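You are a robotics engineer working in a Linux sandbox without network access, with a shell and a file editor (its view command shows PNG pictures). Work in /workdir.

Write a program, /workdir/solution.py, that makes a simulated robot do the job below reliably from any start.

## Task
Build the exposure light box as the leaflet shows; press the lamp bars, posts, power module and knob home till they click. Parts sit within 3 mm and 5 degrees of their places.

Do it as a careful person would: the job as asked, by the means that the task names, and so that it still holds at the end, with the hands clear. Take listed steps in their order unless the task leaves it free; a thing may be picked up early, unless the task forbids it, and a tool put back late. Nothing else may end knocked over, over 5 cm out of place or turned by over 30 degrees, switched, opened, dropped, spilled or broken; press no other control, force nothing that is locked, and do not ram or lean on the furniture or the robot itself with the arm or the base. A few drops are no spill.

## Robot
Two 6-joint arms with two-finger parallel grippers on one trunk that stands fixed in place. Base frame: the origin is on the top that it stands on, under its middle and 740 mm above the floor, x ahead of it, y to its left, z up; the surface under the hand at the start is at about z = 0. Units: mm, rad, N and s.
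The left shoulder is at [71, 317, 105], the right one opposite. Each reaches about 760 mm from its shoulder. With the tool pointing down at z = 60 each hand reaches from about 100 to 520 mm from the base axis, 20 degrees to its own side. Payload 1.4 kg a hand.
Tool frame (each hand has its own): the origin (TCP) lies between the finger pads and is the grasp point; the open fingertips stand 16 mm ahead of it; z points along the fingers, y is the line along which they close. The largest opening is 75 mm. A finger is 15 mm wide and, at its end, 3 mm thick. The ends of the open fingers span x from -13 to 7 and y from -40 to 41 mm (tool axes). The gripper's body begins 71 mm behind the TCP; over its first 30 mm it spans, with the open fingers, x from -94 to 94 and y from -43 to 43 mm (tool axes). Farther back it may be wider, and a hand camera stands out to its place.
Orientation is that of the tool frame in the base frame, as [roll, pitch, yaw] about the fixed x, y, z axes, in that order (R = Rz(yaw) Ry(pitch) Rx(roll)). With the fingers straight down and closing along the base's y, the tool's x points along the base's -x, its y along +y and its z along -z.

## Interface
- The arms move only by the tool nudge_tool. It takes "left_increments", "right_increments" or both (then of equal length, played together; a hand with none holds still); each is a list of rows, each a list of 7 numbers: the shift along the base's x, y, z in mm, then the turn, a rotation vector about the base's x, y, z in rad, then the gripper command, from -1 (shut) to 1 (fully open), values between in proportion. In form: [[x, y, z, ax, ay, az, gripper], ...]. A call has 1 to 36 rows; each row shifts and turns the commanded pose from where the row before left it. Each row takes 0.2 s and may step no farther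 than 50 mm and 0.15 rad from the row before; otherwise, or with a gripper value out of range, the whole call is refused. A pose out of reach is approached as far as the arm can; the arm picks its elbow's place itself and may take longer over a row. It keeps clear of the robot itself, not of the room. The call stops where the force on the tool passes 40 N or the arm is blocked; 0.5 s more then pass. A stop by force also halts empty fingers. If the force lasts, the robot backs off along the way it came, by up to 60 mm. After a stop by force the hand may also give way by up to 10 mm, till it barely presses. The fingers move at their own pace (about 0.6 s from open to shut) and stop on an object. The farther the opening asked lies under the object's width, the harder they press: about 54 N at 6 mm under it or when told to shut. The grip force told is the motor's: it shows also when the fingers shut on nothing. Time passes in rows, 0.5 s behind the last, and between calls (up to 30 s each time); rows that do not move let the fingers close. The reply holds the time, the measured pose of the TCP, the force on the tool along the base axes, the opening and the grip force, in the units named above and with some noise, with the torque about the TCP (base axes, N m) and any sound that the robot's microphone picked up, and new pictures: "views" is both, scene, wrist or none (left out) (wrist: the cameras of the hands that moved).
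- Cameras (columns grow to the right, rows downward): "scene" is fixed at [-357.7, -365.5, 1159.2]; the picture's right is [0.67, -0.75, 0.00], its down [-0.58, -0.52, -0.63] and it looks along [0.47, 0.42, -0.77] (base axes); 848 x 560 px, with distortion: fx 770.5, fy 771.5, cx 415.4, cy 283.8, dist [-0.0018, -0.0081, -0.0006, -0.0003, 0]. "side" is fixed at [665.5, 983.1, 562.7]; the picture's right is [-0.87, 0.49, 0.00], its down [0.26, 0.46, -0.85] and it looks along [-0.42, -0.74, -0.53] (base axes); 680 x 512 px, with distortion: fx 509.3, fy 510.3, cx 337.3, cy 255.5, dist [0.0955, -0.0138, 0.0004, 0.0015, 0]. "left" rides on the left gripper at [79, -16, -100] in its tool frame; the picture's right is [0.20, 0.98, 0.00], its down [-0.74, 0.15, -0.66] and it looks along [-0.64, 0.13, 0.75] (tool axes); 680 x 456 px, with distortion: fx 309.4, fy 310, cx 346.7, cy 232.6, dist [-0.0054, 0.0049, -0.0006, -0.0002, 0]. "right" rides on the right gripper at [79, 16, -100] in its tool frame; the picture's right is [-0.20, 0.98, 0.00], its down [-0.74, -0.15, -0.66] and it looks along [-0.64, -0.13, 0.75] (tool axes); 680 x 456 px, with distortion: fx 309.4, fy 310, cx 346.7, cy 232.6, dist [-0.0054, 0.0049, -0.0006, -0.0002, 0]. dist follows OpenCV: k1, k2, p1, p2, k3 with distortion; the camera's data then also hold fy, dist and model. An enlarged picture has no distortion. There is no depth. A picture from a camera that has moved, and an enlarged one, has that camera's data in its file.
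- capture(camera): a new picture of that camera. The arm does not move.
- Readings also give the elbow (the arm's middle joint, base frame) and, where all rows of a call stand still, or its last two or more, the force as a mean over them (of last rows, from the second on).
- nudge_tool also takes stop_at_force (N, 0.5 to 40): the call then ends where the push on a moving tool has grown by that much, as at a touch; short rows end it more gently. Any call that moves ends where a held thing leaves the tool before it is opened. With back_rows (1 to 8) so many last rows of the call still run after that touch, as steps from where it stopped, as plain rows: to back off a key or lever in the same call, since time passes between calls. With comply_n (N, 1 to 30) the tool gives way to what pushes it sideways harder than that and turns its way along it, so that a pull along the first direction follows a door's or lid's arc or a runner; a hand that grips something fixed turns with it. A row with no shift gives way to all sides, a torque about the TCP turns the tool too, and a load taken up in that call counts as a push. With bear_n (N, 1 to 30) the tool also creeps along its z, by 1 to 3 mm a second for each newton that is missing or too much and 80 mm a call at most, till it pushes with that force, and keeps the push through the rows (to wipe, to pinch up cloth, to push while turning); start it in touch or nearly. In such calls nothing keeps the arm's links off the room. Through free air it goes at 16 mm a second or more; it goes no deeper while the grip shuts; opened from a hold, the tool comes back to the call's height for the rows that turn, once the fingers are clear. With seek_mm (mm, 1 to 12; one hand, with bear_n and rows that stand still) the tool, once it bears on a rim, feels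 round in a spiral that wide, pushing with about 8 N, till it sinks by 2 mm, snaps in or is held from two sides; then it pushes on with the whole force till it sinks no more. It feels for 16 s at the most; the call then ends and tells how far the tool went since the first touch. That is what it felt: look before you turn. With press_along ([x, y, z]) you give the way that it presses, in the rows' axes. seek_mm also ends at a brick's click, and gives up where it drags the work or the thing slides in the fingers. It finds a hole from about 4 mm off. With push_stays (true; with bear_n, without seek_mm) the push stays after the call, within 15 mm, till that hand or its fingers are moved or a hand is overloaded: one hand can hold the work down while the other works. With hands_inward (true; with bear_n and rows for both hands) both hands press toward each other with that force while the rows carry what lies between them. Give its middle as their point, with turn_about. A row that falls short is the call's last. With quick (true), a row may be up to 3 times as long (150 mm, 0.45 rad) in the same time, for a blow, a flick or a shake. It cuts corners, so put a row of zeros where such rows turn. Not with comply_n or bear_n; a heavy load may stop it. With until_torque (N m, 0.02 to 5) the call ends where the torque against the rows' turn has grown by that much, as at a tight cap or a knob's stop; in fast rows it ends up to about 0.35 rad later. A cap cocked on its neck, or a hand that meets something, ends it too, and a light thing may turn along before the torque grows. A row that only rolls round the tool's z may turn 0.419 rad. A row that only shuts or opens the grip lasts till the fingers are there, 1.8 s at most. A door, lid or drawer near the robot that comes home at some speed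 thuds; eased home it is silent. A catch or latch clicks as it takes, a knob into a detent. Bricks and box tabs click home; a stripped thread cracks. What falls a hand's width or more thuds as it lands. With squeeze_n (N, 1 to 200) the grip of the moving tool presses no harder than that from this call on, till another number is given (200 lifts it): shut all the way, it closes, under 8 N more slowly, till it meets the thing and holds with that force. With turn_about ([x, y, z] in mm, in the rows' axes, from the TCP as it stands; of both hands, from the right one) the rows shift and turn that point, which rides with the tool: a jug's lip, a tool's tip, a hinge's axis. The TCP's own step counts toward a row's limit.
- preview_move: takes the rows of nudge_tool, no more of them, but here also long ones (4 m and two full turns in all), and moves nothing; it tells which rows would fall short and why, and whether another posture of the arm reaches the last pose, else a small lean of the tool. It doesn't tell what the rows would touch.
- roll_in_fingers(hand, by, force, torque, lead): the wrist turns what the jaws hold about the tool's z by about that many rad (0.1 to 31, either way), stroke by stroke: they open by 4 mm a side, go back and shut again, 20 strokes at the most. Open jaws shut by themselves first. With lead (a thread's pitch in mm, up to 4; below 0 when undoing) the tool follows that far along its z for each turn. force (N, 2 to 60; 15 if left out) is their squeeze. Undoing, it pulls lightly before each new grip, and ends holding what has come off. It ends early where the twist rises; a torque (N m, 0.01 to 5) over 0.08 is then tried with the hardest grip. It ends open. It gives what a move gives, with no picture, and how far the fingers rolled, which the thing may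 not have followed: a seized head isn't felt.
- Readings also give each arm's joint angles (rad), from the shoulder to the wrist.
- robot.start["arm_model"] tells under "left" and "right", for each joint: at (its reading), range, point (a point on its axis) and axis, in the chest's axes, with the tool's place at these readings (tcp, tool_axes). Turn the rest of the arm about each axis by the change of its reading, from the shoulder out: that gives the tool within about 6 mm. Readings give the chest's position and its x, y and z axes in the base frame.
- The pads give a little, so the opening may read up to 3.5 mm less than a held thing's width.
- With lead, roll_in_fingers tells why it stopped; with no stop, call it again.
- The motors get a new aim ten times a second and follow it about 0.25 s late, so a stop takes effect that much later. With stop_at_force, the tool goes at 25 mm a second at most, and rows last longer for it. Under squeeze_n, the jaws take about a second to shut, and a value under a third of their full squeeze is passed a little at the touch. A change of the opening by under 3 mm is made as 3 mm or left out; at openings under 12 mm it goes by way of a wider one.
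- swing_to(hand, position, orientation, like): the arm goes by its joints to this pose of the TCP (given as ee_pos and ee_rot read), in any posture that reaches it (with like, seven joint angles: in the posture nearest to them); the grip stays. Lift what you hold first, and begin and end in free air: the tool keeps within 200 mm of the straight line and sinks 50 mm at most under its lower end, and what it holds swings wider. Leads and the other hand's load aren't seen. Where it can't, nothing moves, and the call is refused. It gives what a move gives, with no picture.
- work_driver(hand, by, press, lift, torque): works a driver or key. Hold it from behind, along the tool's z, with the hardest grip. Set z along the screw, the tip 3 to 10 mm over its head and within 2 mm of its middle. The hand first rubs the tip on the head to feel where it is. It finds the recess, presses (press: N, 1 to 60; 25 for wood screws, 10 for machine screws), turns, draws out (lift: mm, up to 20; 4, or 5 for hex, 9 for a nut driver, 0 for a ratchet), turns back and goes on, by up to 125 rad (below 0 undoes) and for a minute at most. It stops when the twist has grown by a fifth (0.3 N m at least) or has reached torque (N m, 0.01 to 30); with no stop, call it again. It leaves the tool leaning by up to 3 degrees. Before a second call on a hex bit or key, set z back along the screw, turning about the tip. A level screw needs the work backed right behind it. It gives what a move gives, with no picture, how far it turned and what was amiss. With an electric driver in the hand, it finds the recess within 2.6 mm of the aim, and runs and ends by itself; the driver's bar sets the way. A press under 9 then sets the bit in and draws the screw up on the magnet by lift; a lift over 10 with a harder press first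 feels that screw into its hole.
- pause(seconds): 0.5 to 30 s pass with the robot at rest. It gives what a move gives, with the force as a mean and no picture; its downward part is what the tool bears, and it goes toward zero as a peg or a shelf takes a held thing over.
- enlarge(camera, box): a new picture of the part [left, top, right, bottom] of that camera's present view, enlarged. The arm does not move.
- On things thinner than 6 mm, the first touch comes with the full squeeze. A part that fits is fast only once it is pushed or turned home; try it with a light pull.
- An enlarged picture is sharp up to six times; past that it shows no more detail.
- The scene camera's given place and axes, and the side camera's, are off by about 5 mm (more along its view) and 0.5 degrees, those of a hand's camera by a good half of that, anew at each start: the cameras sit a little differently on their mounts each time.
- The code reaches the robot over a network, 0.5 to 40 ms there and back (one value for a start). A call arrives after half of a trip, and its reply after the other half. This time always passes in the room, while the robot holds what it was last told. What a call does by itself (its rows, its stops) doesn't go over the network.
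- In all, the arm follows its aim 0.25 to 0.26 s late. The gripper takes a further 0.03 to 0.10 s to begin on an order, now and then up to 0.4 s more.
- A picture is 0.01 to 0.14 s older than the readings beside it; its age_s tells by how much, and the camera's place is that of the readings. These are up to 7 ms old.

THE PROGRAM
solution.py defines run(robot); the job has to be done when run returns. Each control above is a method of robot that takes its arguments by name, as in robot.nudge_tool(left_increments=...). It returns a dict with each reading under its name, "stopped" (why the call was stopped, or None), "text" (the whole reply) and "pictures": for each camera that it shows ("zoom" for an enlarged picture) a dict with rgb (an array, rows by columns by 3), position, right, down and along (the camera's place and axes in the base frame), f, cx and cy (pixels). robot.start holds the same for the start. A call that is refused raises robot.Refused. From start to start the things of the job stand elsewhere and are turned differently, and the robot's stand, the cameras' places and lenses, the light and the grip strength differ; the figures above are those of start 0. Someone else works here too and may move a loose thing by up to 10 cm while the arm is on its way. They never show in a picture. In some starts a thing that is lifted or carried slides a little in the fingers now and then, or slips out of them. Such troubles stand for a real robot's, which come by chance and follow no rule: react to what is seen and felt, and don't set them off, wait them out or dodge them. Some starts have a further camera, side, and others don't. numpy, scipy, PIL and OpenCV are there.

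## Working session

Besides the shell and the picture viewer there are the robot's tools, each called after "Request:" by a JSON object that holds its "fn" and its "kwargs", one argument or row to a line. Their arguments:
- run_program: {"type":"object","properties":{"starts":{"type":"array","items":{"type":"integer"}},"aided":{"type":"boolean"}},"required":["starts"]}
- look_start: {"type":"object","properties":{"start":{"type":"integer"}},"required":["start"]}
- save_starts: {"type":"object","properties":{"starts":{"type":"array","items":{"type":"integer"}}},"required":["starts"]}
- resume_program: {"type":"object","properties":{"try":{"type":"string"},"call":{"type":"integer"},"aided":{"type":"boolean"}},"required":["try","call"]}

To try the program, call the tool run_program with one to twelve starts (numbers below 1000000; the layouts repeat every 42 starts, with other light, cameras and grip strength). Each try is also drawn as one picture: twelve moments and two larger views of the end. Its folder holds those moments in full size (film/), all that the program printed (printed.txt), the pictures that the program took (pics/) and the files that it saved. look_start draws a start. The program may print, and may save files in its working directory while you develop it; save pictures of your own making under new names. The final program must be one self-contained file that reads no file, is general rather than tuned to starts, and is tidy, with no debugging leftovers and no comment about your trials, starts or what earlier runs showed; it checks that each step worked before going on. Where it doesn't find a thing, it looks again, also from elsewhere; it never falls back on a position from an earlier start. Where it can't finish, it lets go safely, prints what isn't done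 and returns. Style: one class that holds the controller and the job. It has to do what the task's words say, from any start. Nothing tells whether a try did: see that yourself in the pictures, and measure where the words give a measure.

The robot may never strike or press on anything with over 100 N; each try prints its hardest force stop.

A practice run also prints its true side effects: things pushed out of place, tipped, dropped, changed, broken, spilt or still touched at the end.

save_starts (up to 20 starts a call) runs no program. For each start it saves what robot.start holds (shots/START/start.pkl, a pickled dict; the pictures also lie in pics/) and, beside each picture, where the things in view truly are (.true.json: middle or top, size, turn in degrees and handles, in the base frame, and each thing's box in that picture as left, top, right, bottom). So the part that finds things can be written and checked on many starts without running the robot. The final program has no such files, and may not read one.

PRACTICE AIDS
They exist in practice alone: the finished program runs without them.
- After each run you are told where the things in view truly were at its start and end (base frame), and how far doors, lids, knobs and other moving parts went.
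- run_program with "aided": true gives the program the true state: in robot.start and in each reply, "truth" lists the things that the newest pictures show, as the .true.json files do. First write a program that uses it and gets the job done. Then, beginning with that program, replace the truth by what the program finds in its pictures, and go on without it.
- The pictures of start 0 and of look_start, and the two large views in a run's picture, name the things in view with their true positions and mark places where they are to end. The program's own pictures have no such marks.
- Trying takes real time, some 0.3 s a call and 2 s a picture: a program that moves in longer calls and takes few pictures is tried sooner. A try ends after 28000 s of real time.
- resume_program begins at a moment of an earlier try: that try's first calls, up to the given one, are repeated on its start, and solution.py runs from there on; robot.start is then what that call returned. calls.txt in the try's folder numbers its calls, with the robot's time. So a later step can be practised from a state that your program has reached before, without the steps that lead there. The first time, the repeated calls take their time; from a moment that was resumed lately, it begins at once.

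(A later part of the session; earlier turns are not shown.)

```bash
cd /workdir && cat src/o_find.py src/p_plan.py src/q_handle.py
```

```text
    # ------------------------------------------------------------ finding the parts

    def vacant(self, form, T):
        """Whether a shape at pose T is on the table and runs into nothing that is known."""
        P = carry(T, skin(form.boxes, 12, -2))
        return (box_distance(T[:3, 3] * (1, 1, 0), np.array(TABLE)) < 1
                and body_distance(P[P[:, 2] > ground(P) + 1][None], 0, self.bodies()).min(initial=0) > -0.5)

    def search(self, sort, plan, shots):
        """Gives poses to the parts of a sort that have none, as far as the shots show them."""
        missing = [part for part in self.parts if part.kind is sort and part.pose is None]
        guesses = [laid(sort, T) for rest in sort.rests * bool(missing)
                   for score, T in sweep(plan, sort.form, rest, len(sort.seats) + 2, np.pi) if score > 0.45]
        fits = [examine(sort.form, T, shots, self.bodies(), ROUGHLY) for T in guesses if self.vacant(sort.form, T)]
        for fit in sorted(fits, key=credit, reverse=True):
            if missing and convincing(fit) and self.vacant(sort.form, fit.pose):
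                missing.pop().pose = fit.pose
                trace('found', sort.name, fit.share, fit.colour, fit.amount, fit.pose[:3, 3], fit.pose[2, :3])

    def search_rack(self, rack, plan, shots):
        """Finds a filled rack, and so its parts. Tells whether it did."""
        form, boxes, members = rack
        guesses = (shifted(T, EZ * ground(T[:3, 3])) for _, T in sweep(plan, form, np.eye(4), 60))
        for T in itertools.islice((T for T in guesses if self.vacant(form, T)), 10):
            fit = examine(form, T, shots, self.bodies(), (6, 6, 1.5, 0.005, 0.005, 0.04))
            trace('rack', fit.share, fit.colour, fit.pose[:3, 3])
            if convincing(fit) and fit.colour > 0.62:
                self.fixtures.append((fit.pose, boxes))
                for sort, at in members:
                    next(p for p in self.parts if p.kind is sort and p.pose is None).pose = fit.pose @ pose(at)
                return True
        return False

    def survey(self):
        """Finds the plate, learns the robot's errors and finds the parts. Till then the hands keep above them all."""
        self.find_plate()
        self.headroom = 70
        shots, racks = self.calibrate(), kit_racks(self.kinds)
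        for _ in range(3):
            shots = self.scan(shots + self.overview(), self.table_points(), 10)
            plan = plan_view(shots, (0, -130), (720, 380), 4)
            racked = [sort.name for rack in racks for sort, _ in rack[2]]
            for sort in self.kinds[::-1]:
                if sort.name not in racked:
                    self.search(sort, plan, shots)
            racks, shots = [rack for rack in racks if not self.search_rack(rack, plan, shots)], []
            if all(part.pose is not None for part in self.parts):
                break
        self.headroom = 0

    def find(self, part):
        """Looks for a part, first round where it last was, and then all over the table."""
        areas = [((0, -130), (720, 380), 4)] * 2
        if part.pose is not None:
            reach = 150 + np.linalg.norm(part.kind.skin[:, :2], axis=1).max()
            areas = [(carry(part.pose, part.kind.middle)[:2], (reach, reach), 3)] * 2 + areas
        part.pose = part.seen_by = None
        for middle, half, cell in areas:
            for arm in self.arms.values():
                self.park(arm)
            points = self.table_points()
            points = points[(np.abs(points[:, :2] - middle) < np.array(half) - 20).all(1)]
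            shots = self.scan(self.overview() if cell > 3 else self.pictures([], points, 0), points, 8 if cell > 3 else 3)
            self.search(part.kind, plan_view(shots, middle, half, cell), shots)
            if part.pose is not None:
                return
        raise RuntimeError(f'a {part.kind.name} was not found')

    # ------------------------------------------------------------ planning

    def relays(self, sort, part, count):
        """Random free and level places where a part can be set down to be taken anew."""
        spots = skin([solid(0, -170, 0, 0, 1200, 420)], 20)[::2]
        far = np.min([np.linalg.norm(spots - carry(self.stand, foot), axis=1) for foot in ARM_FOOT.values()], 0)
        found = []
        for x, y, _ in self.random.permutation(spots[(far > 170) & (far < 560)]):
            if len(found) >= count:
                break
            rest = sort.rests[self.random.integers(len(sort.rests)) * (self.random.random() < 0.4)]
            T = flat(x, y, 0, self.random.uniform(0, 2 * np.pi)) @ rest
            P = carry(T, skin(sort.hull, 22, 6))
            under = ground(P)
            if np.ptp(under) == 0 and under[0] < PLATE_TOP:
                P[:, 2] = under[0] + 12
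                if body_distance(P[None], 0, self.bodies(part)[2:])[0] > 14:
                    found.append(shifted(T, EZ * under[0]))
        return found

    def stops(self, sort, parts, seat, relays, twists):
        """The poses at which a hand may take or put a part on its way, with what each costs.

        Each belongs to a place, of which 0 is the seat. With a twist, the fingers meet the part askew and right it.
        """
        found = []

        def add(place, T, rise, take=np.inf, put=np.inf, part=None, twist=np.zeros(3)):
            found.extend(Record(place=place, pose=T @ turn, seat=seat @ turn, rise=rise, take=take, put=put,
                                part=part, twist=twist) for turn in sort.turns)

        for tilt in sort.tilts:
            add(0, tilted(sort, shifted(seat, EZ * sort.entry), EX, tilt), 6, put=25 * tilt + 0.5 * (tilt > 0))
        for (k, part), (roll, yaw) in itertools.product(enumerate(parts, 1), twists):
            add(k, part.pose, 22, take=25 * abs(roll) + 14 * abs(yaw), part=part, twist=np.array([roll, 0, yaw]))
        for k, T in enumerate(relays, 1 + len(parts)):
            add(k, T, 15, take=0, put=4 + 2 * (T[2, 2] < 0.7))
            for roll in (-0.55, 0.55) if len(sort.rests) == 4 and len(sort.turns) == 2 else ():
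                add(k, shifted(tilted(sort, T, T[:3, 0], roll), EZ * 2), 15, put=7)
        return found

    def reach_costs(self, arm, stops, grasps, widths):
        """For each stop and grasp, the cost of the arm's posture, and how far the hand stays above the ground."""
        tools = np.array([tools_at(s.pose, grasps, s.twist) for s in stops])
        rise, floor, skew = np.array([(s.rise, min(ground(s.pose[:3, 3]), s.pose[2, 3]), s.twist[2]) for s in stops]).T
        room = self.solve(arm, tools)[1]
        i, j = np.nonzero(room > 0.025)
        raised, up, height = tools[i, j], tools[i, j, 2], np.zeros(room.shape)
        raised[:, 2, 3] += rise[i]
        room[i, j] = np.minimum(room[i, j], self.solve(arm, raised)[1])
        balls = up[:, :3] @ HAND[:, :3].T + np.outer(up[:, 1] * opening_for(widths[j], skew[i]) / 2, HAND[:, 4])
        height[i, j] = (balls - HAND[:, 3]).min(1, initial=60) + up[:, 3] - floor[i]
        return np.where(room > 0.025, 0.15 / (np.abs(room) + 0.1), np.inf) + 0.6 * (1 + tools[..., 2, 2]), height

    def plan(self, sort, seat, holder=None):
        """The next move of the cheapest way to bring a part of a sort to its seat, by way of relays if need be.

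        Gives the arm, the stop to take it at (None if the holder has it already), the stop to put it at, and the grasp.
        """
        arms, grasps, widths, costs = list(self.arms.values()), sort.grasps, sort.widths, sort.costs
        parts = [p for p in self.parts if p.kind is sort and p.pose is not None and p.seat is None and not holder]
        if holder:
            grasps, widths, costs = np.r_[grasps, [inv(holder.hold)]], np.r_[widths, holder.width], np.r_[costs, np.inf]
        for count, twists, enough in ((0, TWISTS[:1], 8), (60, TWISTS, 25), (200, TWISTS, 99)):
            mover = holder.part if holder else parts[0] if len(parts) == 1 else None
            stops = self.stops(sort, parts, seat, self.relays(sort, mover, count * sort.stands), twists)
            place, take, put = np.array([(s.place, s.take, s.put) for s in stops]).T
            reach, clear = np.array([self.reach_costs(arm, stops, grasps, widths) for arm in arms]).swapaxes(0, 1)
            a, s, g = np.nonzero((reach < np.inf) & (clear > 0.3))
            reach, clear, place = reach[a, s, g], clear[a, s, g], place[s].astype(int)
            reach += self.dither * self.random.random(len(reach))
            checked = np.zeros(len(reach), bool)
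            while True:
                cost = reach + np.where(clear > 0.3, 1.5 / (np.abs(clear) + 0.5), np.inf)
                to_go = np.r_[0, np.full(len(stops), np.inf)]
                for _ in range(4):
                    putting, holding = cost + put[s] + to_go[place], np.full((2, len(grasps)), np.inf)
                    np.minimum.at(holding, (a, g), putting)
                    taking = cost + take[s] + costs[g] + holding[a, g]
                    np.minimum.at(to_go, place, taking)
                first = (a == arms.index(holder)) & (g == len(grasps) - 1) if holder else place <= len(parts)
                totals = np.where(first, putting if holder else taking, np.inf)
                if totals.min(initial=np.inf) > enough:
                    break
                way = [totals.argmin()]
                while place[way[-1]]:
                    last = way[-1]
                    if len(way) % 2 == bool(holder):
                        way.append(np.where(place == place[last], taking, np.inf).argmin())
                    else:
                        way.append(np.where((a == a[last]) & (g == g[last]), putting, np.inf).argmin())
                k = next((k for k in way if not checked[k]), None)
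                if k is None:
                    trace('plan', sort.name, totals.min(), [(arms[a[k]].name, stops[s[k]].pose[:3, 3].round().tolist(), round(np.degrees(np.arccos(-(stops[s[k]].pose @ grasps[g[k]])[2, 2].clip(-1, 1)))), round(clear[k], 1), round(stops[s[k]].put, 1) if stops[s[k]].part is None else stops[s[k]].twist.tolist()) for k in way])
                    return Record(arm=arms[a[way[0]]], take=None if holder else stops[s[way[0]]],
                                  put=stops[s[way[not holder]]], grasp=grasps[g[way[0]]], width=widths[g[way[0]]])
                row = np.flatnonzero((a == a[k]) & (s == s[k]))
                clear[row], checked[row] = self.hand_room(arms[a[k]], stops[s[k]], mover,
                                                          grasps[g[row]], widths[g[row]]), True
        raise RuntimeError(f'no arm can bring a {sort.name} to its place')

    def hand_room(self, arm, stop, mover, grasps, widths):
        """How far an arm stays from everything when it opens its fingers at a stop, for each grasp."""
        bodies, least = self.bodies(stop.part, mover), np.full(len(grasps), 60.0)
        sunk = pose(stop.seat[:3, 3], stop.pose[:3, :3])
        for T, width in itertools.product([stop.pose] + [sunk] * (stop.place == 0), np.unique(widths)):
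            some = widths == width
            q, room = self.solve(arm, tools_at(T, grasps[some], stop.twist))
            clear = self.clearance(arm, q, opening_for(width, stop.twist[2]), bodies, alone=True)
            least[some] = np.minimum(least[some], clear * (room > 0.025))
        return least

    # ------------------------------------------------------------ taking and putting

    def eased(self, arm, T):
        """The tool pose T, leant just so far that it is well within reach."""
        axis = unit(np.cross(T[:3, 3] - carry(arm.stand, ARM_FOOT[arm.name]), EZ))
        angles = np.array(sorted(np.linspace(-0.6, 0.6, 121), key=abs))
        options = np.array([turned(T, np.r_[0, 0, 0, axis * angle], carry(T, PAD)) for angle in angles])
        return options[np.argmax(np.minimum(self.solve(arm, options)[1], 0.015))]

    def rise(self, arm, height, pace=15):
        self.straight(arm, self.eased(arm, shifted(self.tool(arm), EZ * height)), pace)

    def come_over(self, arm, T, height):
        """Brings the tool from anywhere to a height above a pose."""
        self.travel(arm, self.solve(arm, self.eased(arm, shifted(T, EZ * height)))[0])

    def inspect(self, arm, part, T):
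        """Looks at a part closely from near the tool pose T, and corrects its pose. Tells whether it is still there."""
        sort, near = part.kind, self.solve(arm, self.eased(arm, shifted(T, EZ * 70)))[0]
        points = carry(part.pose, skin(sort.hull, 30, 6))

        def worth(q, seen, sight):
            far = np.linalg.norm(sight.mean(1), axis=1)
            return seen.mean(1) ** 3 / np.maximum(far, 200) * np.exp(-np.linalg.norm(q - near, axis=1))

        self.travel(arm, self.vantage(arm, points[::len(points) // 40 + 1], worth, 30, near, part)[0], rest=2)
        shots, bodies = self.pictures([arm.name], points, 15), self.bodies(part)
        middle = carry(part.pose, sort.middle)
        axis = part.pose[:3, 0] if abs(part.pose[2, 2]) > 0.7 else unit(np.cross(part.pose[:3, 2], EZ))
        rolls = [laid(sort, turned(part.pose, np.r_[0, 0, 0, axis * k * np.pi / 2], middle)) for k in (1, 2, 3)]
        fits = [examine(sort.form, T, shots, bodies, CLOSELY) for T in [part.pose] + rolls * (len(sort.rests) == 4)]
        fit = max(fits, key=credit)
        trace('inspect', sort.name, [round(f.evidence) for f in fits], fit.share, fit.colour, fit.views, 'moved', told(motion(part.pose, fit.pose)), 'true', off(self, sort, fit.pose))
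        if convincing(fit):
            part.pose, part.seen_by = fit.pose, arm
        return convincing(fit)

    def relocate(self, arm, part, T):
        """Looks at a part from near the tool pose T, and looks for it if it isn't there."""
        if not self.inspect(arm, part, T):
            self.find(part)

    def widest(self, arm, part, q, least):
        """The opening, of some mm over the least, that keeps the fingers clear of all but the part."""
        room = lambda opening: min(self.clearance(arm, q[None], opening, self.bodies(part), alone=True)[0], 3)
        return max(np.minimum(least + np.arange(8, -1, -2), FULL_OPEN), key=room)

    def take(self, move):
        """Grips a part and lifts it."""
        arm, part = move.arm, move.take.part
        T = tools_at(move.take.pose, move.grasp[None], move.take.twist)[0]
        opening = self.widest(arm, part, self.solve(arm, T)[0], opening_for(move.width, move.take.twist[2]))
        self.fingers(arm, opening, 1)
        height, pad, part.seen_by = self.depth(part, T) + 12, carry(T, PAD), None
        self.come_over(arm, T, height + 15)
        self.settle(arm, shifted(T, EZ * height))
        fit = self.sight(arm, part)
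        if not convincing(fit):
            raise RuntimeError(f'the {part.kind.name} is not where it was')
        seen = self.eye(arm.name) @ fit.seen[arm.name] if arm.name in fit.seen else fit.pose
        T = self.eased(arm, shifted(T, (carry(seen @ inv(part.pose), pad) - pad) * (1, 1, 0.5)))
        self.straight(arm, T, 8, force=0)
        trace('at grasp', told(gap(self.tool(arm), T)))
        self.fingers(arm, 0, 6, squeeze_n=200)
        if abs(arm.opening - move.width + 1) > 3:
            self.fingers(arm, opening, 4)
            raise RuntimeError(f'the fingers missed the {part.kind.name}')
        arm.part, arm.width, arm.pinch = part, move.width, carry(move.grasp, PAD)
        arm.hold = arm.lie = inv(move.grasp)
        self.rise(arm, move.take.rise, 8)
        self.rise(arm, 25)
        self.sight_hold(arm)

    def depth(self, part, T):
        """How far the fingertips of a tool at T are below a part's top."""
        return carry(part.pose, part.kind.skin)[:, 2].max() - carry(T, PAD)[2] + 7

    def sight(self, arm, part, learn=False):
        """Measures the pose of a part from where the hands are, and may refit the arm there. Gives the fit."""
        self.send(arm, [arm.aim])
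        shots = self.pictures(SIDE, carry(part.pose, part.kind.skin), 35)
        fit = examine(part.kind.form, part.pose, shots, self.bodies(part), CLOSELY)
        trace('sight', fit.share, fit.colour, fit.views, 'reg', [s.note for s in shots], 'moved', told(motion(part.pose, fit.pose)), 'sd', told(fit.doubt), 'true', off(self, part.kind, fit.pose))
        for shot in shots:
            if learn and shot.name == arm.name and shot.evidence > 40:
                self.refit(arm, shot.pose, shot.doubt @ shot.doubt.T, shot.spot)
        return fit

    def watch(self, arm, part):
        """Posts a free hand where its camera sees the part in the other hand, and from a new side."""
        points = carry(part.pose, skin(part.kind.hull[:1], 999))
        points = np.vstack([points + EZ * 3, points - EZ * 20])
        others = unit([points.mean(0) - self.eye(name)[:3, 3] for name in self.cameras if name != arm.name])

        def worth(q, seen, sight):
            far, line = np.linalg.norm(sight.mean(1), axis=1), unit(sight.mean(1))
            apart = np.linalg.norm(np.cross(line[:, None], others), axis=2).min(1)
            return seen.mean(1) ** 3 * np.minimum(apart, 0.5) * np.clip(-line[:, 2], 0, 0.55) / (abs(far - 380) + 600)

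        self.travel(arm, self.vantage(arm, points, worth, 55, of=part, alone=False)[0])

    def sight_hold(self, arm):
        """Measures where the held part is, and how it lies in the fingers."""
        part, fits = arm.part, []
        self.send(arm, [arm.aim])
        shots = self.pictures(SIDE, carry(part.pose, part.kind.skin), 45)
        mount = inv(self.tool(arm)) @ self.eye(arm.name)
        tool = next((shot.pose @ inv(mount) for shot in shots if shot.name == arm.name), self.tool(arm))
        guess = tool @ shifted(arm.lie, -EY * carry(arm.lie, arm.pinch))
        for slide in (1.5, 4, 9):
            spread = (slide, 0.7, slide, 0.02, 0.022 * slide, 0.015)
            fits.append(examine(part.kind.form, guess, shots, self.bodies(part), spread, tool @ pose(PAD), arm.name))
            if fits[-1].share > 0.85:
                break
        fit = max(fits, key=lambda fit: fit.amount * (fit.share - 0.25))
        trace('hold', arm.opening, [round(f.share, 2) for f in fits], fit.colour, fit.views, 'reg', [s.note for s in shots], 'moved', told(motion(part.pose, fit.pose)), 'sd', told(fit.doubt), 'true', off(self, part.kind, fit.pose))
        if not convincing(fit):
            raise RuntimeError(f'the {part.kind.name} is not made out in the fingers')
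        part.pose, arm.hold = fit.pose, inv(self.tool(arm)) @ fit.pose
        arm.lie = mount @ fit.seen[arm.name] if arm.name in fit.seen else arm.hold

    def release(self, arm, T):
        """Opens the fingers and draws them up and off the part, which stays at pose T."""
        self.bear(arm, 0)
        part, arm.part = arm.part, None
        part.pose = T
        self.fingers(arm, self.widest(arm, part, self.joints(arm), opening_for(arm.width)), 4, squeeze_n=200)
        self.rise(arm, self.depth(part, self.tool(arm)) + 5, 8)
        self.rise(arm, 25)

    def put_down(self, arm, stop):
        """Sets the held part down on the table."""
        part, T = arm.part, stop.pose @ inv(arm.hold)
        self.come_over(arm, T, 25)
        self.settle(arm, shifted(T, EZ * 8), (1,))
        self.straight(arm, self.eased(arm, shifted(T, -EZ * 2)), 4, force=0)
        self.release(arm, at_rest(part.kind, part.pose))
```

```bash
cd /workdir && cat src/r_fit.py src/s_job.py; cat lib.py mock.py ed.py tr.sh pv.py
```

```text
    # ------------------------------------------------------------ fitting

    def hover(self, arm, stop):
        """Holds the part just over its seat, and measures it there till it is where it was taken to be."""
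        part = arm.part
        for _ in range(3):
            self.settle(arm, shifted(stop.pose, EZ * HOVER) @ inv(arm.hold), (0.7, 0.4))
            before = part.pose
            self.sight_hold(arm)
            if np.abs(carry(before, part.kind.sole) - carry(part.pose, part.kind.sole)).max() < 1.5:
                break

    def enter(self, arm, stop):
        """Sets the held part lightly on the mouth of its seat, again and again till it sinks in."""
        part, sort, trim, seen = arm.part, arm.part.kind, np.zeros(3), 0
        sunk = lambda: (carry(stop.pose, sort.sole) - carry(part.pose, sort.sole))[:, 2].min()
        self.come_over(arm, stop.pose @ inv(arm.hold), 25)
        self.watch(self.other(arm), part)
        self.sight_hold(arm)
        for attempt in range(16):
            if attempt >= seen:
                self.hover(arm, stop)
                seen = attempt + 4
            aim = shifted(stop.pose, np.r_[self.random.normal(size=2) * min(0.08 * attempt, 0.8), 0])
            T = shifted(aim, trim) @ inv(arm.hold)
            self.settle(arm, shifted(T, EZ * HOVER), (0.3,))
            self.straight(arm, shifted(T, -EZ * (sort.bite + 3)), 3, force=0)
            trim += 0.3 * np.clip(aim[:3, 3] - part.pose[:3, 3], -2, 2) * (1, 1, 0)
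            trace('land', attempt, told(motion(stop.pose, part.pose)), sunk(), arm.force)
            if not sort.clicks:
                self.sight_hold(arm)
                seen = 0
                trace('  seen', told(motion(stop.pose, part.pose)), sunk())
            if sunk() > sort.bite:
                return
            self.straight(arm, shifted(T, EZ * (HOVER + 6 * (not sort.clicks))), 10, rest=0, force=0)
        raise RuntimeError(f'the {sort.name} does not go into its seat')

    def lower(self, arm, seat):
        """Takes a part that has entered its seat down to the bottom. A long way is gone with a light grip."""
        part = arm.part
        begin = pose(part.pose[:3, 3], seat[:3, :3]) @ inv(arm.hold)
        way = part.pose[2, 3] - seat[2, 3] + 1
        if way > 20:
            self.fingers(arm, 0, squeeze_n=5)
        tools = np.array([self.eased(arm, shifted(begin, -EZ * d)) for d in np.linspace(0, way, int(abs(way) / 8) + 2)])
        self.follow(arm, paced(arm.name, [self.joints(arm), *self.solve(arm, tools)[0]], 5), force=1)
        trace('lowered', told(motion(seat, part.pose)), arm.force, arm.opening)

    def press(self, arm):
        """Pushes down ever harder till a click is heard. Tells whether it was."""
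        q = self.joints(arm)
        for force in range(8, 37, 4):
            if 'snap' in self.heard:
                break
            self.follow(arm, [q] * 3, rest=2, force=force)
            trace('  press', force, told(motion(self.tool(arm, q), self.tool(arm))), arm.force, self.heard)
        self.follow(arm, [q] * 5, force=1)
        return 'snap' in self.heard

    def insert(self, arm, stop):
        """Fits the held part into its seat, lets go, and checks that it sits there."""
        part, self.heard = arm.part, ''
        self.enter(arm, stop)
        self.lower(arm, stop.seat)
        clicked = part.kind.clicks and self.press(arm)
        self.release(arm, stop.seat)
        fit = self.sight(arm, part, learn=True)
        trace('SEATED', part.kind.name, clicked, told(motion(stop.seat, fit.pose)))
        if convincing(fit):
            part.pose = fit.pose
        elif not clicked:
            self.rise(arm, part.kind.entry)
            self.relocate(arm, part, self.tool(arm))
        miss = carry(part.pose, part.kind.skin) - carry(stop.seat, part.kind.skin)
        if not (clicked if part.kind.clicks else np.abs(miss).max() < 2.6):
            raise RuntimeError(f'the {part.kind.name} did not go home')
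        part.pose = part.seat = stop.seat

    # ------------------------------------------------------------ the job

    def advance(self, sort, seat):
        """Does the next thing that brings a part to the seat."""
        holder = next((arm for arm in self.arms.values() if arm.part), None)
        lost = next((part for part in self.parts if part.pose is None and part.kind is sort), None)
        if lost and not holder:
            return self.find(lost)
        move = self.plan(sort, seat, holder)
        if holder:
            (self.put_down if move.put.place else self.insert)(holder, move.put)
        elif move.take.part.seen_by is move.arm:
            self.take(move)
        else:
            self.relocate(move.arm, move.take.part, move.take.pose @ move.grasp)

    def recover(self):
        """Brings the hands into free air after a mishap."""
        for arm in self.arms.values():
            self.send(arm, [arm.aim] * 3, squeeze_n=200)
            if arm.part and arm.opening < 0.4 * arm.width:
                part, arm.part = arm.part, None
                part.pose = at_rest(part.kind, part.pose)
            if self.tool(arm)[2, 3] < 170:
                self.rise(arm, 40)

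    def filled(self, sort, seat):
        return any(p.kind is sort and p.seat is not None and np.allclose(p.seat[:, 3], seat[:, 3]) for p in self.parts)

    def fill(self, sort, seat):
        """Fits a part of a sort into a seat. After each mishap, the ways are chosen more at random."""
        mishaps, shaken = 0, False
        for _ in range(60):
            checkpoint(self)
            try:
                if shaken:
                    shaken = False
                    self.recover()
                self.dither = 0.3 * mishaps
                self.advance(sort, seat)
            except (RuntimeError, self.robot.Refused) as trouble:
                print(f'Trying again: {trouble}')
                trace('MISHAP', trouble)
                mishaps, shaken = mishaps + 1, True
            if self.filled(sort, seat):
                return
            if mishaps > 3:
                break
        raise RuntimeError(f'a {sort.name} could not be fitted')

    def build(self):
        for sort in self.kinds:
            for seat in sort.seats:
                if not self.filled(sort, seat):
                    self.fill(sort, seat)
        for arm in self.arms.values():
            self.park(arm)
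import glob
_src=''.join(open(f).read() for f in ['/workdir/src/_head.py']+sorted(glob.glob('/workdir/src/[a-y]*.py')))
open('/tmp/all.py','w').write(_src); exec(compile(_src,'/tmp/all.py','exec'))
np.set_printoptions(precision=2,suppress=True,linewidth=170)
import pickle, json, os
def load(run):
    d=f'/workdir/runs/{run}' if os.path.isdir(f'/workdir/runs/{run}') else sorted(glob.glob(f'/workdir/runs/{run}*'))[-1]
    out=[]
    with open(d+'/log.pkl','rb') as f:
        while True:
            try: out.append(pickle.load(f))
            except Exception: break
    return out
def dec(p):
    return dict(p,rgb=np.ascontiguousarray(cv2.imdecode(p['rgb'],1)[...,::-1])) if p['rgb'].ndim<3 else p
def overlay(shot, items, scale=2, crop=None):
    im=np.clip(shot.image[...,::-1],0,255).astype(np.uint8).copy()
    im[shot.hidden>0]=(im[shot.hidden>0]*0.75+np.array([50,0,0])).astype(np.uint8)
    im=cv2.resize(im,None,fx=scale,fy=scale,interpolation=cv2.INTER_CUBIC)
    for k,(form,idx,T) in enumerate(items):
        if len(idx)<2: continue
        uv,n=drawn(shot,form,idx,T); t,_,q,_=match_edges(shot,form,idx,T,1.7)
        for p,tt,qq in zip(uv,t,q):
            c=(0,255,0) if qq>0.15 and np.linalg.norm(p-tt)<1.2 else (0,0,255)
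            cv2.circle(im,tuple(int(round(v)) for v in ((p+.5)*scale-.5)*8),8,c,-1,cv2.LINE_AA,3)
    if crop is not None: im=im[int(crop[1]*scale):int(crop[3]*scale),int(crop[0]*scale):int(crop[2]*scale)]
    return im
def readT(r,h): return pose(r[h+'_ee_pos'],Rotation.from_euler('xyz',r[h+'_ee_rot']).as_matrix())
from mont import mont
def bundle(builder, p0, items, iters=4, reach=3, fixed=(), quiet=False):
    """items: list of [shot, T_cam_obj, bodies(in object frame)]"""
    p=dict(p0); names=[k for k in p if k not in fixed]
    for it in range(iters):
        form=builder(**p); dforms=[builder(**{**p,k:p[k]+1e-4}) for k in names]
        H=np.eye(len(names))*1e-2; g=np.zeros(len(names))
        for item in items:
            shot,T,bodies=item; shot.pose=inv(T); idx=showing(shot,form,np.eye(4),bodies)
            if len(idx)<10: continue
            x,_,s=fit_edges([(shot,form,idx,lambda x:nudged(T,x))],[10]*3+[.02]*3,(reach,reach)); T=item[1]=nudged(T,x)
            t,n,q,room=match_edges(shot,form,idx,T,reach)
            f=lambda F,TT:((project(shot,carry(TT,F.points[idx]))-t)*n).sum(1)
            r=f(form,T); w=q*room/(1+(r/(reach/2))**2)**2
            A=np.stack([(f(F,T)-r)/1e-4 for F in dforms],1); B=np.stack([(f(form,nudged(T,d))-r)/1e-4 for d in np.eye(6)*1e-4],1)
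            A=A-B@np.linalg.solve(B.T@(B*w[:,None])+1e-6*np.eye(6),B.T@(A*w[:,None]))
            H+=A.T@(A*w[:,None]); g+=A.T@(w*r)
        d=-np.linalg.solve(H,g); sd=np.sqrt(np.diag(inv(H)))
        for k,dd in zip(names,d): p[k]+=dd
    if not quiet: print({k:f'{p[k]:.2f}+-{s:.2f}' for k,s in zip(names,sd)})
    return p
def true_kit(things):
    P=np.array([t['centre'][:2] for t in things if t['name']=='corner post']); Wl=np.array([t['centre'][:2] for t in things if 'wall' in t['name']])
    a,b=np.array([394.5,-94]),np.array([-289.5,-160]); d=P.mean(0)-Wl.mean(0)
    yaw=np.arctan2(d[1],d[0])-np.arctan2(*(a-b)[::-1]); o=(P.mean(0)+Wl.mean(0))/2-rot(EZ*yaw)[:2,:2]@((a+b)/2)
    return flat(*o,0,yaw)
def shots(s):
    return pickle.load(open(f'/workdir/shots/{s}/start.pkl','rb')), json.load(open(f'/workdir/shots/{s}/pics/000_scene.true.json'))['things']
import re
def trace(*a): print(re.sub(r'np.float64\((.*?)\)',r'\1',' '.join(str(round(float(v),2) if isinstance(v,(float,np.floating)) else v) for v in a)).replace(', ',' ').replace("'",'').replace('-0.0 ','0 ').replace(' 0.0 ',' 0 '))
def builder(start):
    return LightBoxBuilder(Record(start=start))
def fat(d):
    s=Record(**d); s.image=cv2.imdecode(d['image'],-1).astype(np.float32)/200; s.hidden=cv2.imdecode(d['hidden'],-1)
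    s.doubt=HAND_DOUBT if s.name in SIDE else FIXED_DOUBT
    s.gx=cv2.Sobel(s.image,cv2.CV_32F,1,0,scale=0.125); s.gy=cv2.Sobel(s.image,cv2.CV_32F,0,1,scale=0.125); return s
def survey(s,run='011'):
    S=pickle.load(open(f'/workdir/runs/{run}_start{s}/survey.pkl','rb')); return S,[fat(d) for d in S['shots']]
def all_things(s):
    out={}
    for f in glob.glob(f'/workdir/shots/{s}/pics/*.true.json'):
        for t in json.load(open(f))['things']: out[(t['name'],*t['centre'])]=t
    return list(out.values())
def truth_pose(t,sort,K):
    R=rot(EZ*(np.radians(t['yaw'])+heading(K)))@(rot(EX*np.pi/2) if 45<t['tilt']<135 else np.eye(3))
    mid=sort.middle.copy(); mid[2]=t['size'][2]/2
    T=pose(carry(K,t['centre'])-R@mid,R)
    return laid(sort,T) if 2<t['tilt']<45 else T
def sym_gap(k,A,B):
    d=carry(B,k.middle)-carry(A,k.middle); a=min((motion(A@t,B)[3:] for t in k.turns),key=np.linalg.norm); return np.r_[d,np.degrees(a)].round(1)
def crop_overlay(shot,form,T,bodies=(),size=480,pad=12,dots=True):
    C=inv(shot.pose)@T; uv=project(shot,carry(C,form.points)); c=(uv.min(0)+uv.max(0))/2; h=np.ptp(uv,axis=0).max()/2+pad
    h=min(h,340); k=size/(2*h)
    M=np.array([[k,0,-(c[0]-h)*k],[0,k,-(c[1]-h)*k]])
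    src=np.clip((np.clip(shot.image[...,::-1],0,255)/255)**0.75*255,0,255).astype(np.uint8)
    im=cv2.warpAffine(src,M,(size,size),flags=cv2.INTER_CUBIC)
    idx=showing(shot,form,T,bodies)
    if len(idx)>1 and dots:
        p,n=drawn(shot,form,idx,C); sl=max(1.2,0.4*fineness(shot,T[:3,3])); t,q,_=match_edges(shot,form,idx,C,sl+.5)
        for a,tt,qq in zip(p,t,q):
            cv2.circle(im,tuple(int(round(v)) for v in (M@np.r_[a,1])*8),8,(0,255,0) if qq>0.12 and abs(tt)<sl else (0,0,255),-1,cv2.LINE_AA,3)
    return im
def grid(ims,cols,out='m1.png'):
    ims=list(ims); ims+=[ims[0]*0]*(-len(ims)%cols); cv2.imwrite('/workdir/'+out,np.vstack([np.hstack(ims[i:i+cols]) for i in range(0,len(ims),cols)]))
def surveyed(s,run='011'):
    S,sh=survey(s,run); st,_=shots(s); b=builder(st); b.stand=S['stand']
    for k,a in S['arms'].items(): vars(b.arms[k]).update(a)
    b.fixtures=[(np.eye(4), np.array([box])) for box in (TABLE, MAT, BACK_WALL, PLATE)] + [LEAFLET]
    return b,sh
def ideal(s):
    st,_=shots(s); th=all_things(s); b=builder(st); b.stand=K=inv(true_kit(th)); kinds={k.name:k for k in b.kinds}
    for a in b.arms.values(): a.stand=K; a.read=parked(a.name)
    b.fixtures=[(np.eye(4), np.array([box])) for box in (TABLE, MAT, BACK_WALL, PLATE)] + [LEAFLET]
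    for (f,boxes,m),at in zip(kit_racks(b.kinds),((-289.5,-160,9),(394.5,-94,9))): b.fixtures.append((pose(at),boxes))
    for t in th: next(p for p in b.parts if p.kind.name==t['name'] and p.pose is None).pose=truth_pose(t,kinds[t['name']],K)
    return b

_logs={}; _pickle=pickle
def logged(run):
    if run not in _logs: _logs.clear(); _logs[run]={l[0]:l for l in load(run)}
    return _logs[run]
def kit_from_seats(b,L):
    A=[];B=[]
    for t in {(t['name'],*t['centre']):t for n in sorted(L)[-150:] for t in L[n][3].get('truth') or []}.values():
        k=next(k for k in b.kinds if k.name==t['name']); c=carry(b.K,t['centre'])
        for s in k.seats:
            if k.clicks and np.linalg.norm(carry(s,k.middle)-c)<3.5: A.append(t['centre'][0]+1j*t['centre'][1]); B.append(s[0,3]+1j*s[1,3])
    if len(A)<5: return b.K
    A,B=np.array(A),np.array(B); y=np.angle(((B-B.mean())*(A-A.mean()).conj()).sum()); o=B.mean()-A.mean()*np.exp(1j*y); return flat(o.real,o.imag,0,y)
_rec=open('/workdir/rec.py').read(); exec(_rec[_rec.index('def told'):]); _R=Record(n=0,truth=None)
def replay(run,n):
    """builder as at picture call n (state from the checkpoint before); pictures come from the log"""
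    L=logged(run); c=max(k for k in (int(f.split('_')[-1][:-3]) for f in glob.glob(f'/workdir/runs/{run}/state_*.gz')) if k<n)
    while L[n][1]!='nudge_tool': n-=1
    pics={}; m=n+1
    while m in L and L[m][1]!='nudge_tool': pics[L[m][2]['camera']]=dec(list(L[m][3]['pictures'].values())[0]); m+=1
    get=lambda camera,box=None: dict(pictures={'zoom':pics[camera],camera:pics[camera]})
    b=restore(Record(enlarge=get,capture=get,nudge_tool=lambda **k:L[n][3]),run,c); b.absorb(L[n][3]); _R.truth=[t for k in range(n,m) for t in L[k][3].get('truth') or []]
    if hasattr(b,'K'): b.K=kit_from_seats(b,L)
    b.pictures=lambda names,points,margin:b.__dict__.__setitem__('shots',[b.register(b.picture(k,points),points.mean(0)) for k in pics]) or b.shots
    return b
def before(run,n): return max(k for k in (int(f.split('_')[-1][:-3]) for f in glob.glob(f'/workdir/runs/{run}/state_*.gz')) if k<n)
def cmds(run,h,lo,hi):
    L=logged(run); cp=before(run,lo); b=restore(None,run,cp); arm=b.arms[h]; T=tool_pose(h,arm.aim); trace(run,'made up',made_up(arm.error),'bias',arm.bias)
    for n in range(cp+1,hi+1):
        rows=L[n][2].get(h+'_increments')
        if rows:
            for r in rows: T=turned(T,np.array(r[:6]),T[:3,3])
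            b.absorb(L[n][3]); f=lambda q:(q*1000).round().astype(int).tolist()
            if n>=lo: trace(n,len(rows),'cmd',f(solve_arm(h,T)[0]),'read',f(arm.read),'true',f(b.joints(arm)),'cmd-read',told(motion(arm.read_pose,T)),arm.force)
            if L[n][3]['stopped'] or any('out of reach' in k for k in L[n][3]): T=arm.read_pose
# kinematic dry run of the job flow (no physics, no vision): python3 mock.py START
import sys,lib
from lib import *
s=int(sys.argv[1]); b=ideal(s); lines=[]
lib.trace=lambda *a: lines.append(a); lib.told=lambda d:d; lib.off=lambda *a:''; lib.checkpoint=lambda b:0
class M:
    Refused=ValueError
    def __init__(m): m.T={h:tool_pose(h,parked(h)) for h in SIDE}; m.o={h:11. for h in SIDE}; m.t=0; m.n=0; m.w=0
    def nudge_tool(m,**k):
        r=dict(stopped=None,text='',heard='snap'); m.n+=1
        for h in SIDE:
            for row in k.get(h+'_increments',[]):
                m.T[h]=turned(m.T[h],np.array(row[:6]),m.T[h][:3,3]); m.o[h]=(row[6]+1)*37.5 if row[6]>-1 else m.w-1; m.t+=.2
            q=solve_arm(h,m.T[h])[0]; g=-SIDE[h]
            r.update({h+'_ee_pos':m.T[h][:3,3],h+'_ee_rot':Rotation.from_matrix(m.T[h][:3,:3]).as_euler('xyz'),h+'_ft_force':[0,0,0],h+'_ft_torque':[0,0,0],h+'_opening':m.o[h],h+'_finger_force':50,
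                      h+'_joint angles':[g*q[0],q[1],0,q[2]+np.pi/2,q[3],-g*q[4]+np.pi/2,g*q[5]]})
        m.t+=.5; return r
b.robot=m=M(); b.absorb(m.nudge_tool())
for a in b.arms.values(): a.aim=a.goal=a.read
plan=b.plan
def p(*a,**k):
    r=plan(*a,**k); m.w=r.width; return r
b.plan=p; b.pictures=lambda *a,**k:[]
lib.examine=lambda form,T,*a,**k:Record(pose=T,share=1,colour=1,amount=500,doubt=np.zeros(6),views=[],seen={},evidence=100)
import time; t=time.time()
try: b.build()
except BaseException:
    for l in lines[-4:]: print(*l)
    raise
for l in lines:
    if l[0] in sys.argv[2:]: print(*l)
print(s,'ok',m.n,'calls',round(m.t),'s; cpu',round(time.time()-t),sum(l[0]=='travel:' for l in lines),'detours')
import glob
def sub(name,*pairs):
    p=glob.glob(f'/workdir/src/{name}*.py')[0] if not name.endswith('.py') else '/workdir/'+name
    s=open(p).read()
    for a,b in zip(pairs[::2],pairs[1::2]):
        assert s.count(a)==1,(s.count(a),a)
        s=s.replace(a,b)
    open(p,'w').write(s)
def method(name,meth,text):
    """replace a whole def (method or function)"""
    import re
    p=glob.glob(f'/workdir/src/{name}*.py')[0]; s=open(p).read()
    m=re.search(r'^( *)def %s\(.*?(?=\n+(?:\1(?:def |# ---|@)|\S)|\n*\Z)'%meth,s,re.S|re.M); assert m,meth
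    open(p,'w').write(s[:m.start()]+text.strip('\n')+s[m.end():])
#!/bin/bash
# tr.sh RUN [from [to]] : condensed trace
python3 - "$@" <<'P'
import sys,re
r=sys.argv[1]; lo=int(sys.argv[2]) if len(sys.argv)>2 else 0; hi=int(sys.argv[3]) if len(sys.argv)>3 else 1e9
for l in open(f'/workdir/runs/{r}/trace.txt'):
    m=re.match(r'\[(\d+) ',l)
    if not m or not lo<=int(m[1])<=hi or l.strip().endswith('CP') or ' press ' in l: continue
    l=re.sub(r'\((\w)\w+ (\d+) ([\d.]+) \[.*?\]\)',r'\1\2:\3',l); l=re.sub(r' reg \[.*?\] moved',' moved',l); l=re.sub(r' sd \[.*?\]','',l)
    print(l.strip().replace('0.','.')[:200] if 0 else re.sub(r'(?<![\d])0\.','.',l.strip())[:200])
P
# pv.py RUN cols width call call ... : montage of the pictures of these calls
import sys
from lib import *
L={l[0]:l for l in load(sys.argv[1])}; ims=[]; w=int(sys.argv[3])
for a in sys.argv[4:]:
    lo,hi=(a.split('-')*2)[:2]
    for n in range(int(lo),int(hi)+1):
        for k,p in L[n][3]['pictures'].items():
            im=cv2.resize(dec(p)['rgb'][...,::-1],(w,w*2//3),interpolation=cv2.INTER_AREA); im=((im/255.)**0.7*255).astype(np.uint8)
            cv2.putText(im,f"{n} {L[n][2].get('camera')}",(4,16),0,.55,(0,255,255),1); ims.append(im)
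grid(ims,int(sys.argv[2]))
```

```bash
cd /workdir && cat e10.py; ./tr.sh 022_start0 | head -40; ./tr.sh 021_start2 | tail -22; ls runs/021_start2 | head -40; nproc; free -g; df -h /workdir | tail -1
```

```text
def run(robot):
    b=restore(robot,'021_start0',95); b.absorb(robot.start); b.recover(); arm=b.arms['left']; part=arm.part; sort=part.kind
    stop=b.plan(sort,sort.seats[0],arm).put
    def say(*a):
        t=[(carry(b.K,t['centre']).round(1).tolist(),t['foot_top_z'],t['tilt']) for t in _R.truth if t['name']=='lamp bar' and t['centre'][0]>500]
        trace('X',*a,told(motion(stop.pose,part.pose)),arm.opening,t,b.heard)
    for tilt,sq in ((4,200),(4,200),(8,200),(4,4),(8,4),(8,4)):
        stop.pose=tilted(sort,shifted(stop.seat,EZ*5),EX,np.radians(tilt))
        b.come_over(arm,stop.pose@inv(arm.hold),20); b.hover(arm,stop)
        T=stop.pose@inv(arm.hold); b.settle(arm,shifted(T,EZ*6),(.3,)); b.straight(arm,shifted(T,-EZ*5),3,force=0); say(tilt,sq,0)
        q=true_joints(arm.goal,arm.error)
        if sq<100: b.fingers(arm,0,squeeze_n=sq)
        for f in (1.5,3,5):
            b.follow(arm,[q]*2,force=f); say(tilt,sq,f)
        b.follow(arm,[q]*2,force=0); b.fingers(arm,0,squeeze_n=200); b.rise(arm,20)
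[98 t186] plan lamp bar 3.72 [(left [.0 54.0 34.0] 4 2.5 2.2)]
[106 t191] hold 14.9 [.86] .91 [r163:.93 l172:.97 s174:.7 s112:.85] moved [-.2 0 .1 0 .0 .0] true ([.8 .4 -.3] -.1 4)
[108 t196] X 4 200 0 [-.5 1.0 -.3 .7 .1 .2] 14.9 [([-1.9 54.1 41.0] [33.0 50.0] 5)]
[109 t197] X 4 200 1.5 [-1.3 .4 -.7 .7 .4 .2] 14.9 [([-2.8 53.9 41.0] [32.0 50.0] 5)]
[110 t198] X 4 200 3 [-1.6 -.7 -.7 .3 .4 .3] 14.9 [([-2.6 52.9 41.0] [32.0 50.0] 4)]
[111 t199] X 4 200 5 [-2.0 -1.6 -1.3 0 .4 .3] 14.9 [([-2.4 51.9 41.0] [32.0 50.0] 4)]
[122 t208] hold 14.9 [.87] .91 [r163:.94 s174:.74 l172:.96 s112:.87] moved [.1 0 -.2 -.2 .1 .0] true ([.2 .1 .2] 0 4)
[124 t212] X 4 200 0 [.1 .9 -.2 .3 .2 -.1] 14.9 [([-.9 54.3 41.0] [32.0 50.0] 5)]
[125 t213] X 4 200 1.5 [-.4 .1 -.7 .5 .3 -.1] 14.9 [([-.7 53.3 41.0] [32.0 50.0] 5)]
[126 t214] X 4 200 3 [-.8 -.7 -1.3 .3 .3 -.0] 14.9 [([-.7 53.3 41.0] [33.0 50.0] 5)]
[127 t215] X 4 200 5 [-.6 -1.4 -2.4 .1 .4 .1] 14.9 [([-.4 52.4 40.0] [31.0 49.0] 5)]
[138 t225] hold 14.9 [.86] .91 [l171:.96 r155:.85 s164:.75 s101:.89] moved [-.3 .1 .6 0 0 -.1] true ([.4 -.2 .1] .1 8)
[140 t229] X 8 200 0 [-.2 -.5 -.7 .3 -.1 -.1] 14.9 [([-.4 52.4 41.0] [32.0 51.0] 9)]
[141 t230] X 8 200 1.5 [-.2 -.8 -1.0 .4 0 -.2] 14.9 [([-1.4 52.1 41.0] [32.0 50.0] 9)]
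[142 t232] X 8 200 3 [-1.6 -1.1 -.8 0 .2 .1] 14.9 [([-1.4 52.1 41.0] [32.0 50.0] 8)]
[143 t233] X 8 200 5 [-2.1 -1.3 -1.8 -.1 .3 .1] 14.9 [([-1.4 52.1 41.0] [32.0 50.0] 8)]
[154 t242] hold 14.9 [.84 .84 .84] .91 [r162:.93 s175:.66 l169:.95 s111:.83] moved [.1 .1 -.4 .3 0 .1] true ([-.1 .4 .2] -.1 4)
[156 t247] X 4 4 0 [-.5 1.0 -.3 .5 .2 -.2] 14.9 [([-.9 54.3 41.0] [32.0 50.0] 4)]
[158 t249] X 4 4 1.5 [-.8 .6 -3.8 .2 0 -.2] 15.8 [([-.7 53.3 38.0] [30.0 47.0] 1)]
[159 t251] X 4 4 3 [-.9 .3 -5.5 .1 .1 -.2] 16.0 [([-.7 53.3 37.0] [29.0 45.0] 0)]
[160 t252] X 4 4 5 [.2 .6 -5.6 .2 .2 -.4] 16.0 [([-.7 53.3 37.0] [29.0 45.0] 0)]
[171 t261] hold 15.3 [.83 .83 .83] .91 [r156:.89 l169:.93 s164:.66 s102:.89] moved [.1 0 .5 -1.3 0 -.0] true ([-.1 .1 .2] 0 6)
[173 t266] X 8 4 0 [.5 .7 -.9 .4 -.1 -.1] 15.1 [([-.7 53.3 41.0] [32.0 51.0] 8)]
[175 t268] X 8 4 1.5 [-1.1 -.2 -6.6 .2 .3 .1] 15.8 [([-1.2 51.2 41.0] [32.0 51.0] 10)]
[176 t269] X 8 4 3 [-1.3 -.3 -6.9 .1 .4 .0] 15.8 [([-2.2 50.9 41.0] [32.0 51.0] 10)]
[177 t270] X 8 4 5 [-1.1 -.5 -7.5 -.3 .5 .0] 15.8 [([-2.2 50.9 41.0] [32.0 51.0] 9)]
[188 t279] hold 14.9 [.85 .85 .85] .9 [l169:.96 r150:.91 s151:.69 s92:.81] moved [.1 -1.0 5.8 .8 0 -.0] true ([.0 .5 -.1] -.1 9)
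[195 t284] hold 14.9 [.85 .85 .85] .89 [l166:.97 r149:.87 s152:.68 s88:.87] moved [.4 .1 .2 .4 0 .0] true ([.7 -.2 .0] .2 9)
[197 t288] X 8 4 0 [.3 .2 -.5 .5 0 -.2] 14.9 [([-.7 53.3 41.0] [32.0 50.0] 9)]
[199 t290] X 8 4 1.5 [-.9 -.1 -.8 0 .2 .0] 15.8 [([-1.4 52.1 41.0] [32.0 51.0] 8)]
[200 t292] X 8 4 3 [-.9 -.2 -1.2 .1 .2 -.0] 15.8 [([-1.4 52.1 41.0] [32.0 51.0] 8)]
[201 t293] X 8 4 5 [-.9 -.4 -1.8 .1 .3 -.1] 15.8 [([-1.4 52.1 41.0] [32.0 51.0] 8)]
[219 t334] inspect lamp bar [-1 44 5 4] .47 .76 [r204:.64 s163:.26] moved [4.1 12.5 8.0 82.6 -36.2 -.2] true ([22.6 -16.9 -.0] .5 0)
[223 t343] scan right .42 .81 1.0
[225 t347] scan right .19 .33 1.0
[227 t349] scan right .08 .13 .47
[229 t352] found lamp bar .77 .73 424.39 [ 383.15 -316.21   -.28] [.   .02 1.  ]
[229 t352] plan lamp bar 2.17 [(right [383.0 -316.0 -.0] 1 7.2 [0 0 0]) (right [.0 -18.0 33.0] 0 2.8 .0)]
[233 t358] inspect lamp bar [100 88 93 90] .73 .86 [r250:.62 s126:.96] moved [.7 .2 -.3 -1.4 .5 -.0] true ([.6 -.3 -.6] .3 0)
[233 t358] plan lamp bar 2.19 [(right [384.0 -316.0 -1.0] 0 7.2 [0 0 0]) (right [.0 -18.0 33.0] 0 2.8 .0)]
[240 t366] sight .92 .85 [r217:.89 s129:.96] moved [-.9 .8 0 -.1 0 .0] true ([-.4 .5 -.6] .3 0)
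[241 t368] at grasp [-.5 -.5 .7 0 .2 -.1]
[248 t374] hold 15.0 [.8 .8 .8] .84 [r170:.9 s166:.7] moved [1.0 -1.2 -.5 .1 -.2 .2] true ([-.1 .6 -.3] .2 0)
[248 t374] plan lamp bar .87 [(right [.0 -18.0 33.0] 0 3.3 .0)]
[255 t384] hold 15.0 [.73 .73 .73] .88 [s190:.72 l197:.61 r166:.88 s132:.74] moved [.7 .6 .8 .2 .1 -.5] true ([-1.1 -.5 .2] 0 0)
[262 t390] hold 15.0 [.73 .73 .73] .89 [s190:.66 l197:.57 r169:.96 s134:.75] moved [0 -.5 0 -.3 0 -.0] true ([-1.5 -.5 -.2] -.4 0)
[264 t395] land 0 [-.2 .3 -3.5 -.2 -.1 .1] 3.45 [-.3 -.5  .5]
[265 t396] lowered [-.2 .1 1.3 .3 0 -.0] [ .6 -.9  3.6] 15.0
[279 t410] sight .89 .86 [s185:.88 l200:.85 r191:.89 s141:.97] moved [0 .2 .1 .2 0 -.2] true ([-1.3 -.4 .1] .2 0)
[279 t410] SEATED lamp bar True [0 .2 .1 .2 0 -.2]
[279 t410] MISHAP no arm can bring a lamp bar to its place
[282 t420] MISHAP no arm can bring a lamp bar to its place
[285 t428] MISHAP no arm can bring a lamp bar to its place
[287 t435] MISHAP no arm can bring a lamp bar to its place
calls.txt
film
film.png
log.pkl
pics
printed.txt
solution.py
state_137.gz
state_141.gz
state_159.gz
state_189.gz
state_193.gz
state_209.gz
state_216.gz
state_229.gz
state_233.gz
state_248.gz
state_279.gz
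state_282.gz
state_285.gz
state_60.gz
state_64.gz
state_80.gz
trace.txt
2
               total        used        free      shared  buff/cache   available
Mem:               3           0           3           0           0           3
Swap:              0           0           0
/dev/vda        252G  3.6G   78G   5% /
```

```bash
cd /workdir && cat t28.py t43.py; ls runs | tail -8; du -sh runs
```

```text
from lib import *
import sys,time,lib
def tr(*a):
    if V or a[2]>(5.5 if 'long' not in a[1] else 8): print(' ',a[1],round(a[2],1),' | '.join(f'{h[0]} {p[0]:.0f},{p[1]:.0f} lean{l} c{c} p{u}' for h,p,l,c,u in a[3]))
lib.trace=tr; V=len(sys.argv)==2
for s in map(int,sys.argv[1:]):
    b=ideal(s); t=time.time(); print(s,[carry(b.stand,f).round()[:2] for f in ARM_FOOT.values()])
    for k in b.kinds:
        for seat in k.seats:
            try:
                for _ in range(5):
                    m=b.plan(k,seat); p=m.take.part
                    if m.put.place==0: p.pose=p.seat=seat; break
                    T=m.put.pose
                    if m.put.put==7: T=min((tilted(k,T,T[:3,0],r) for r in(-.55,.55)),key=lambda T:-np.abs(T[2,:3]).max()); T=shifted(T,-2*EZ)
                    p.pose=T
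            except RuntimeError as e:
                print('  !!',e); p=next(p for p in b.parts if p.kind is k and p.seat is None); p.pose=p.seat=seat
    print('  time',round(time.time()-t))
from lib import *
b=restore(None,'021_start0',95); sort=b.kinds[0]; seat=shifted(sort.seats[0],EZ*5)
for h in SIDE:
  arm=b.arms[h]; print(h,'foot',carry(arm.stand,ARM_FOOT[h]))
  for side in (1,-1):
    for x in (-68,-44,0,44,68):
        out=[]
        for a in range(-80,81,10):
            z=rot(EY*np.radians(a))@-EZ; R=np.array([np.cross(EY*side,z),EY*side,z]).T; G=pose(np.array((x,0,14.5))-R@PAD,R)
            out.append(int(1000*b.solve(arm,seat@G)[1]))
        if max(out)>-150: print(side,x,out)
for s in range(30):
    K=inv(true_kit(all_things(s))); print(s,[carry(K,ARM_FOOT[h])[:2].round().tolist() for h in SIDE],end='; ')
019_start3
019_start5
020_start5
021_start0
021_start1
021_start14
021_start2
022_start0
2.1G	runs
```

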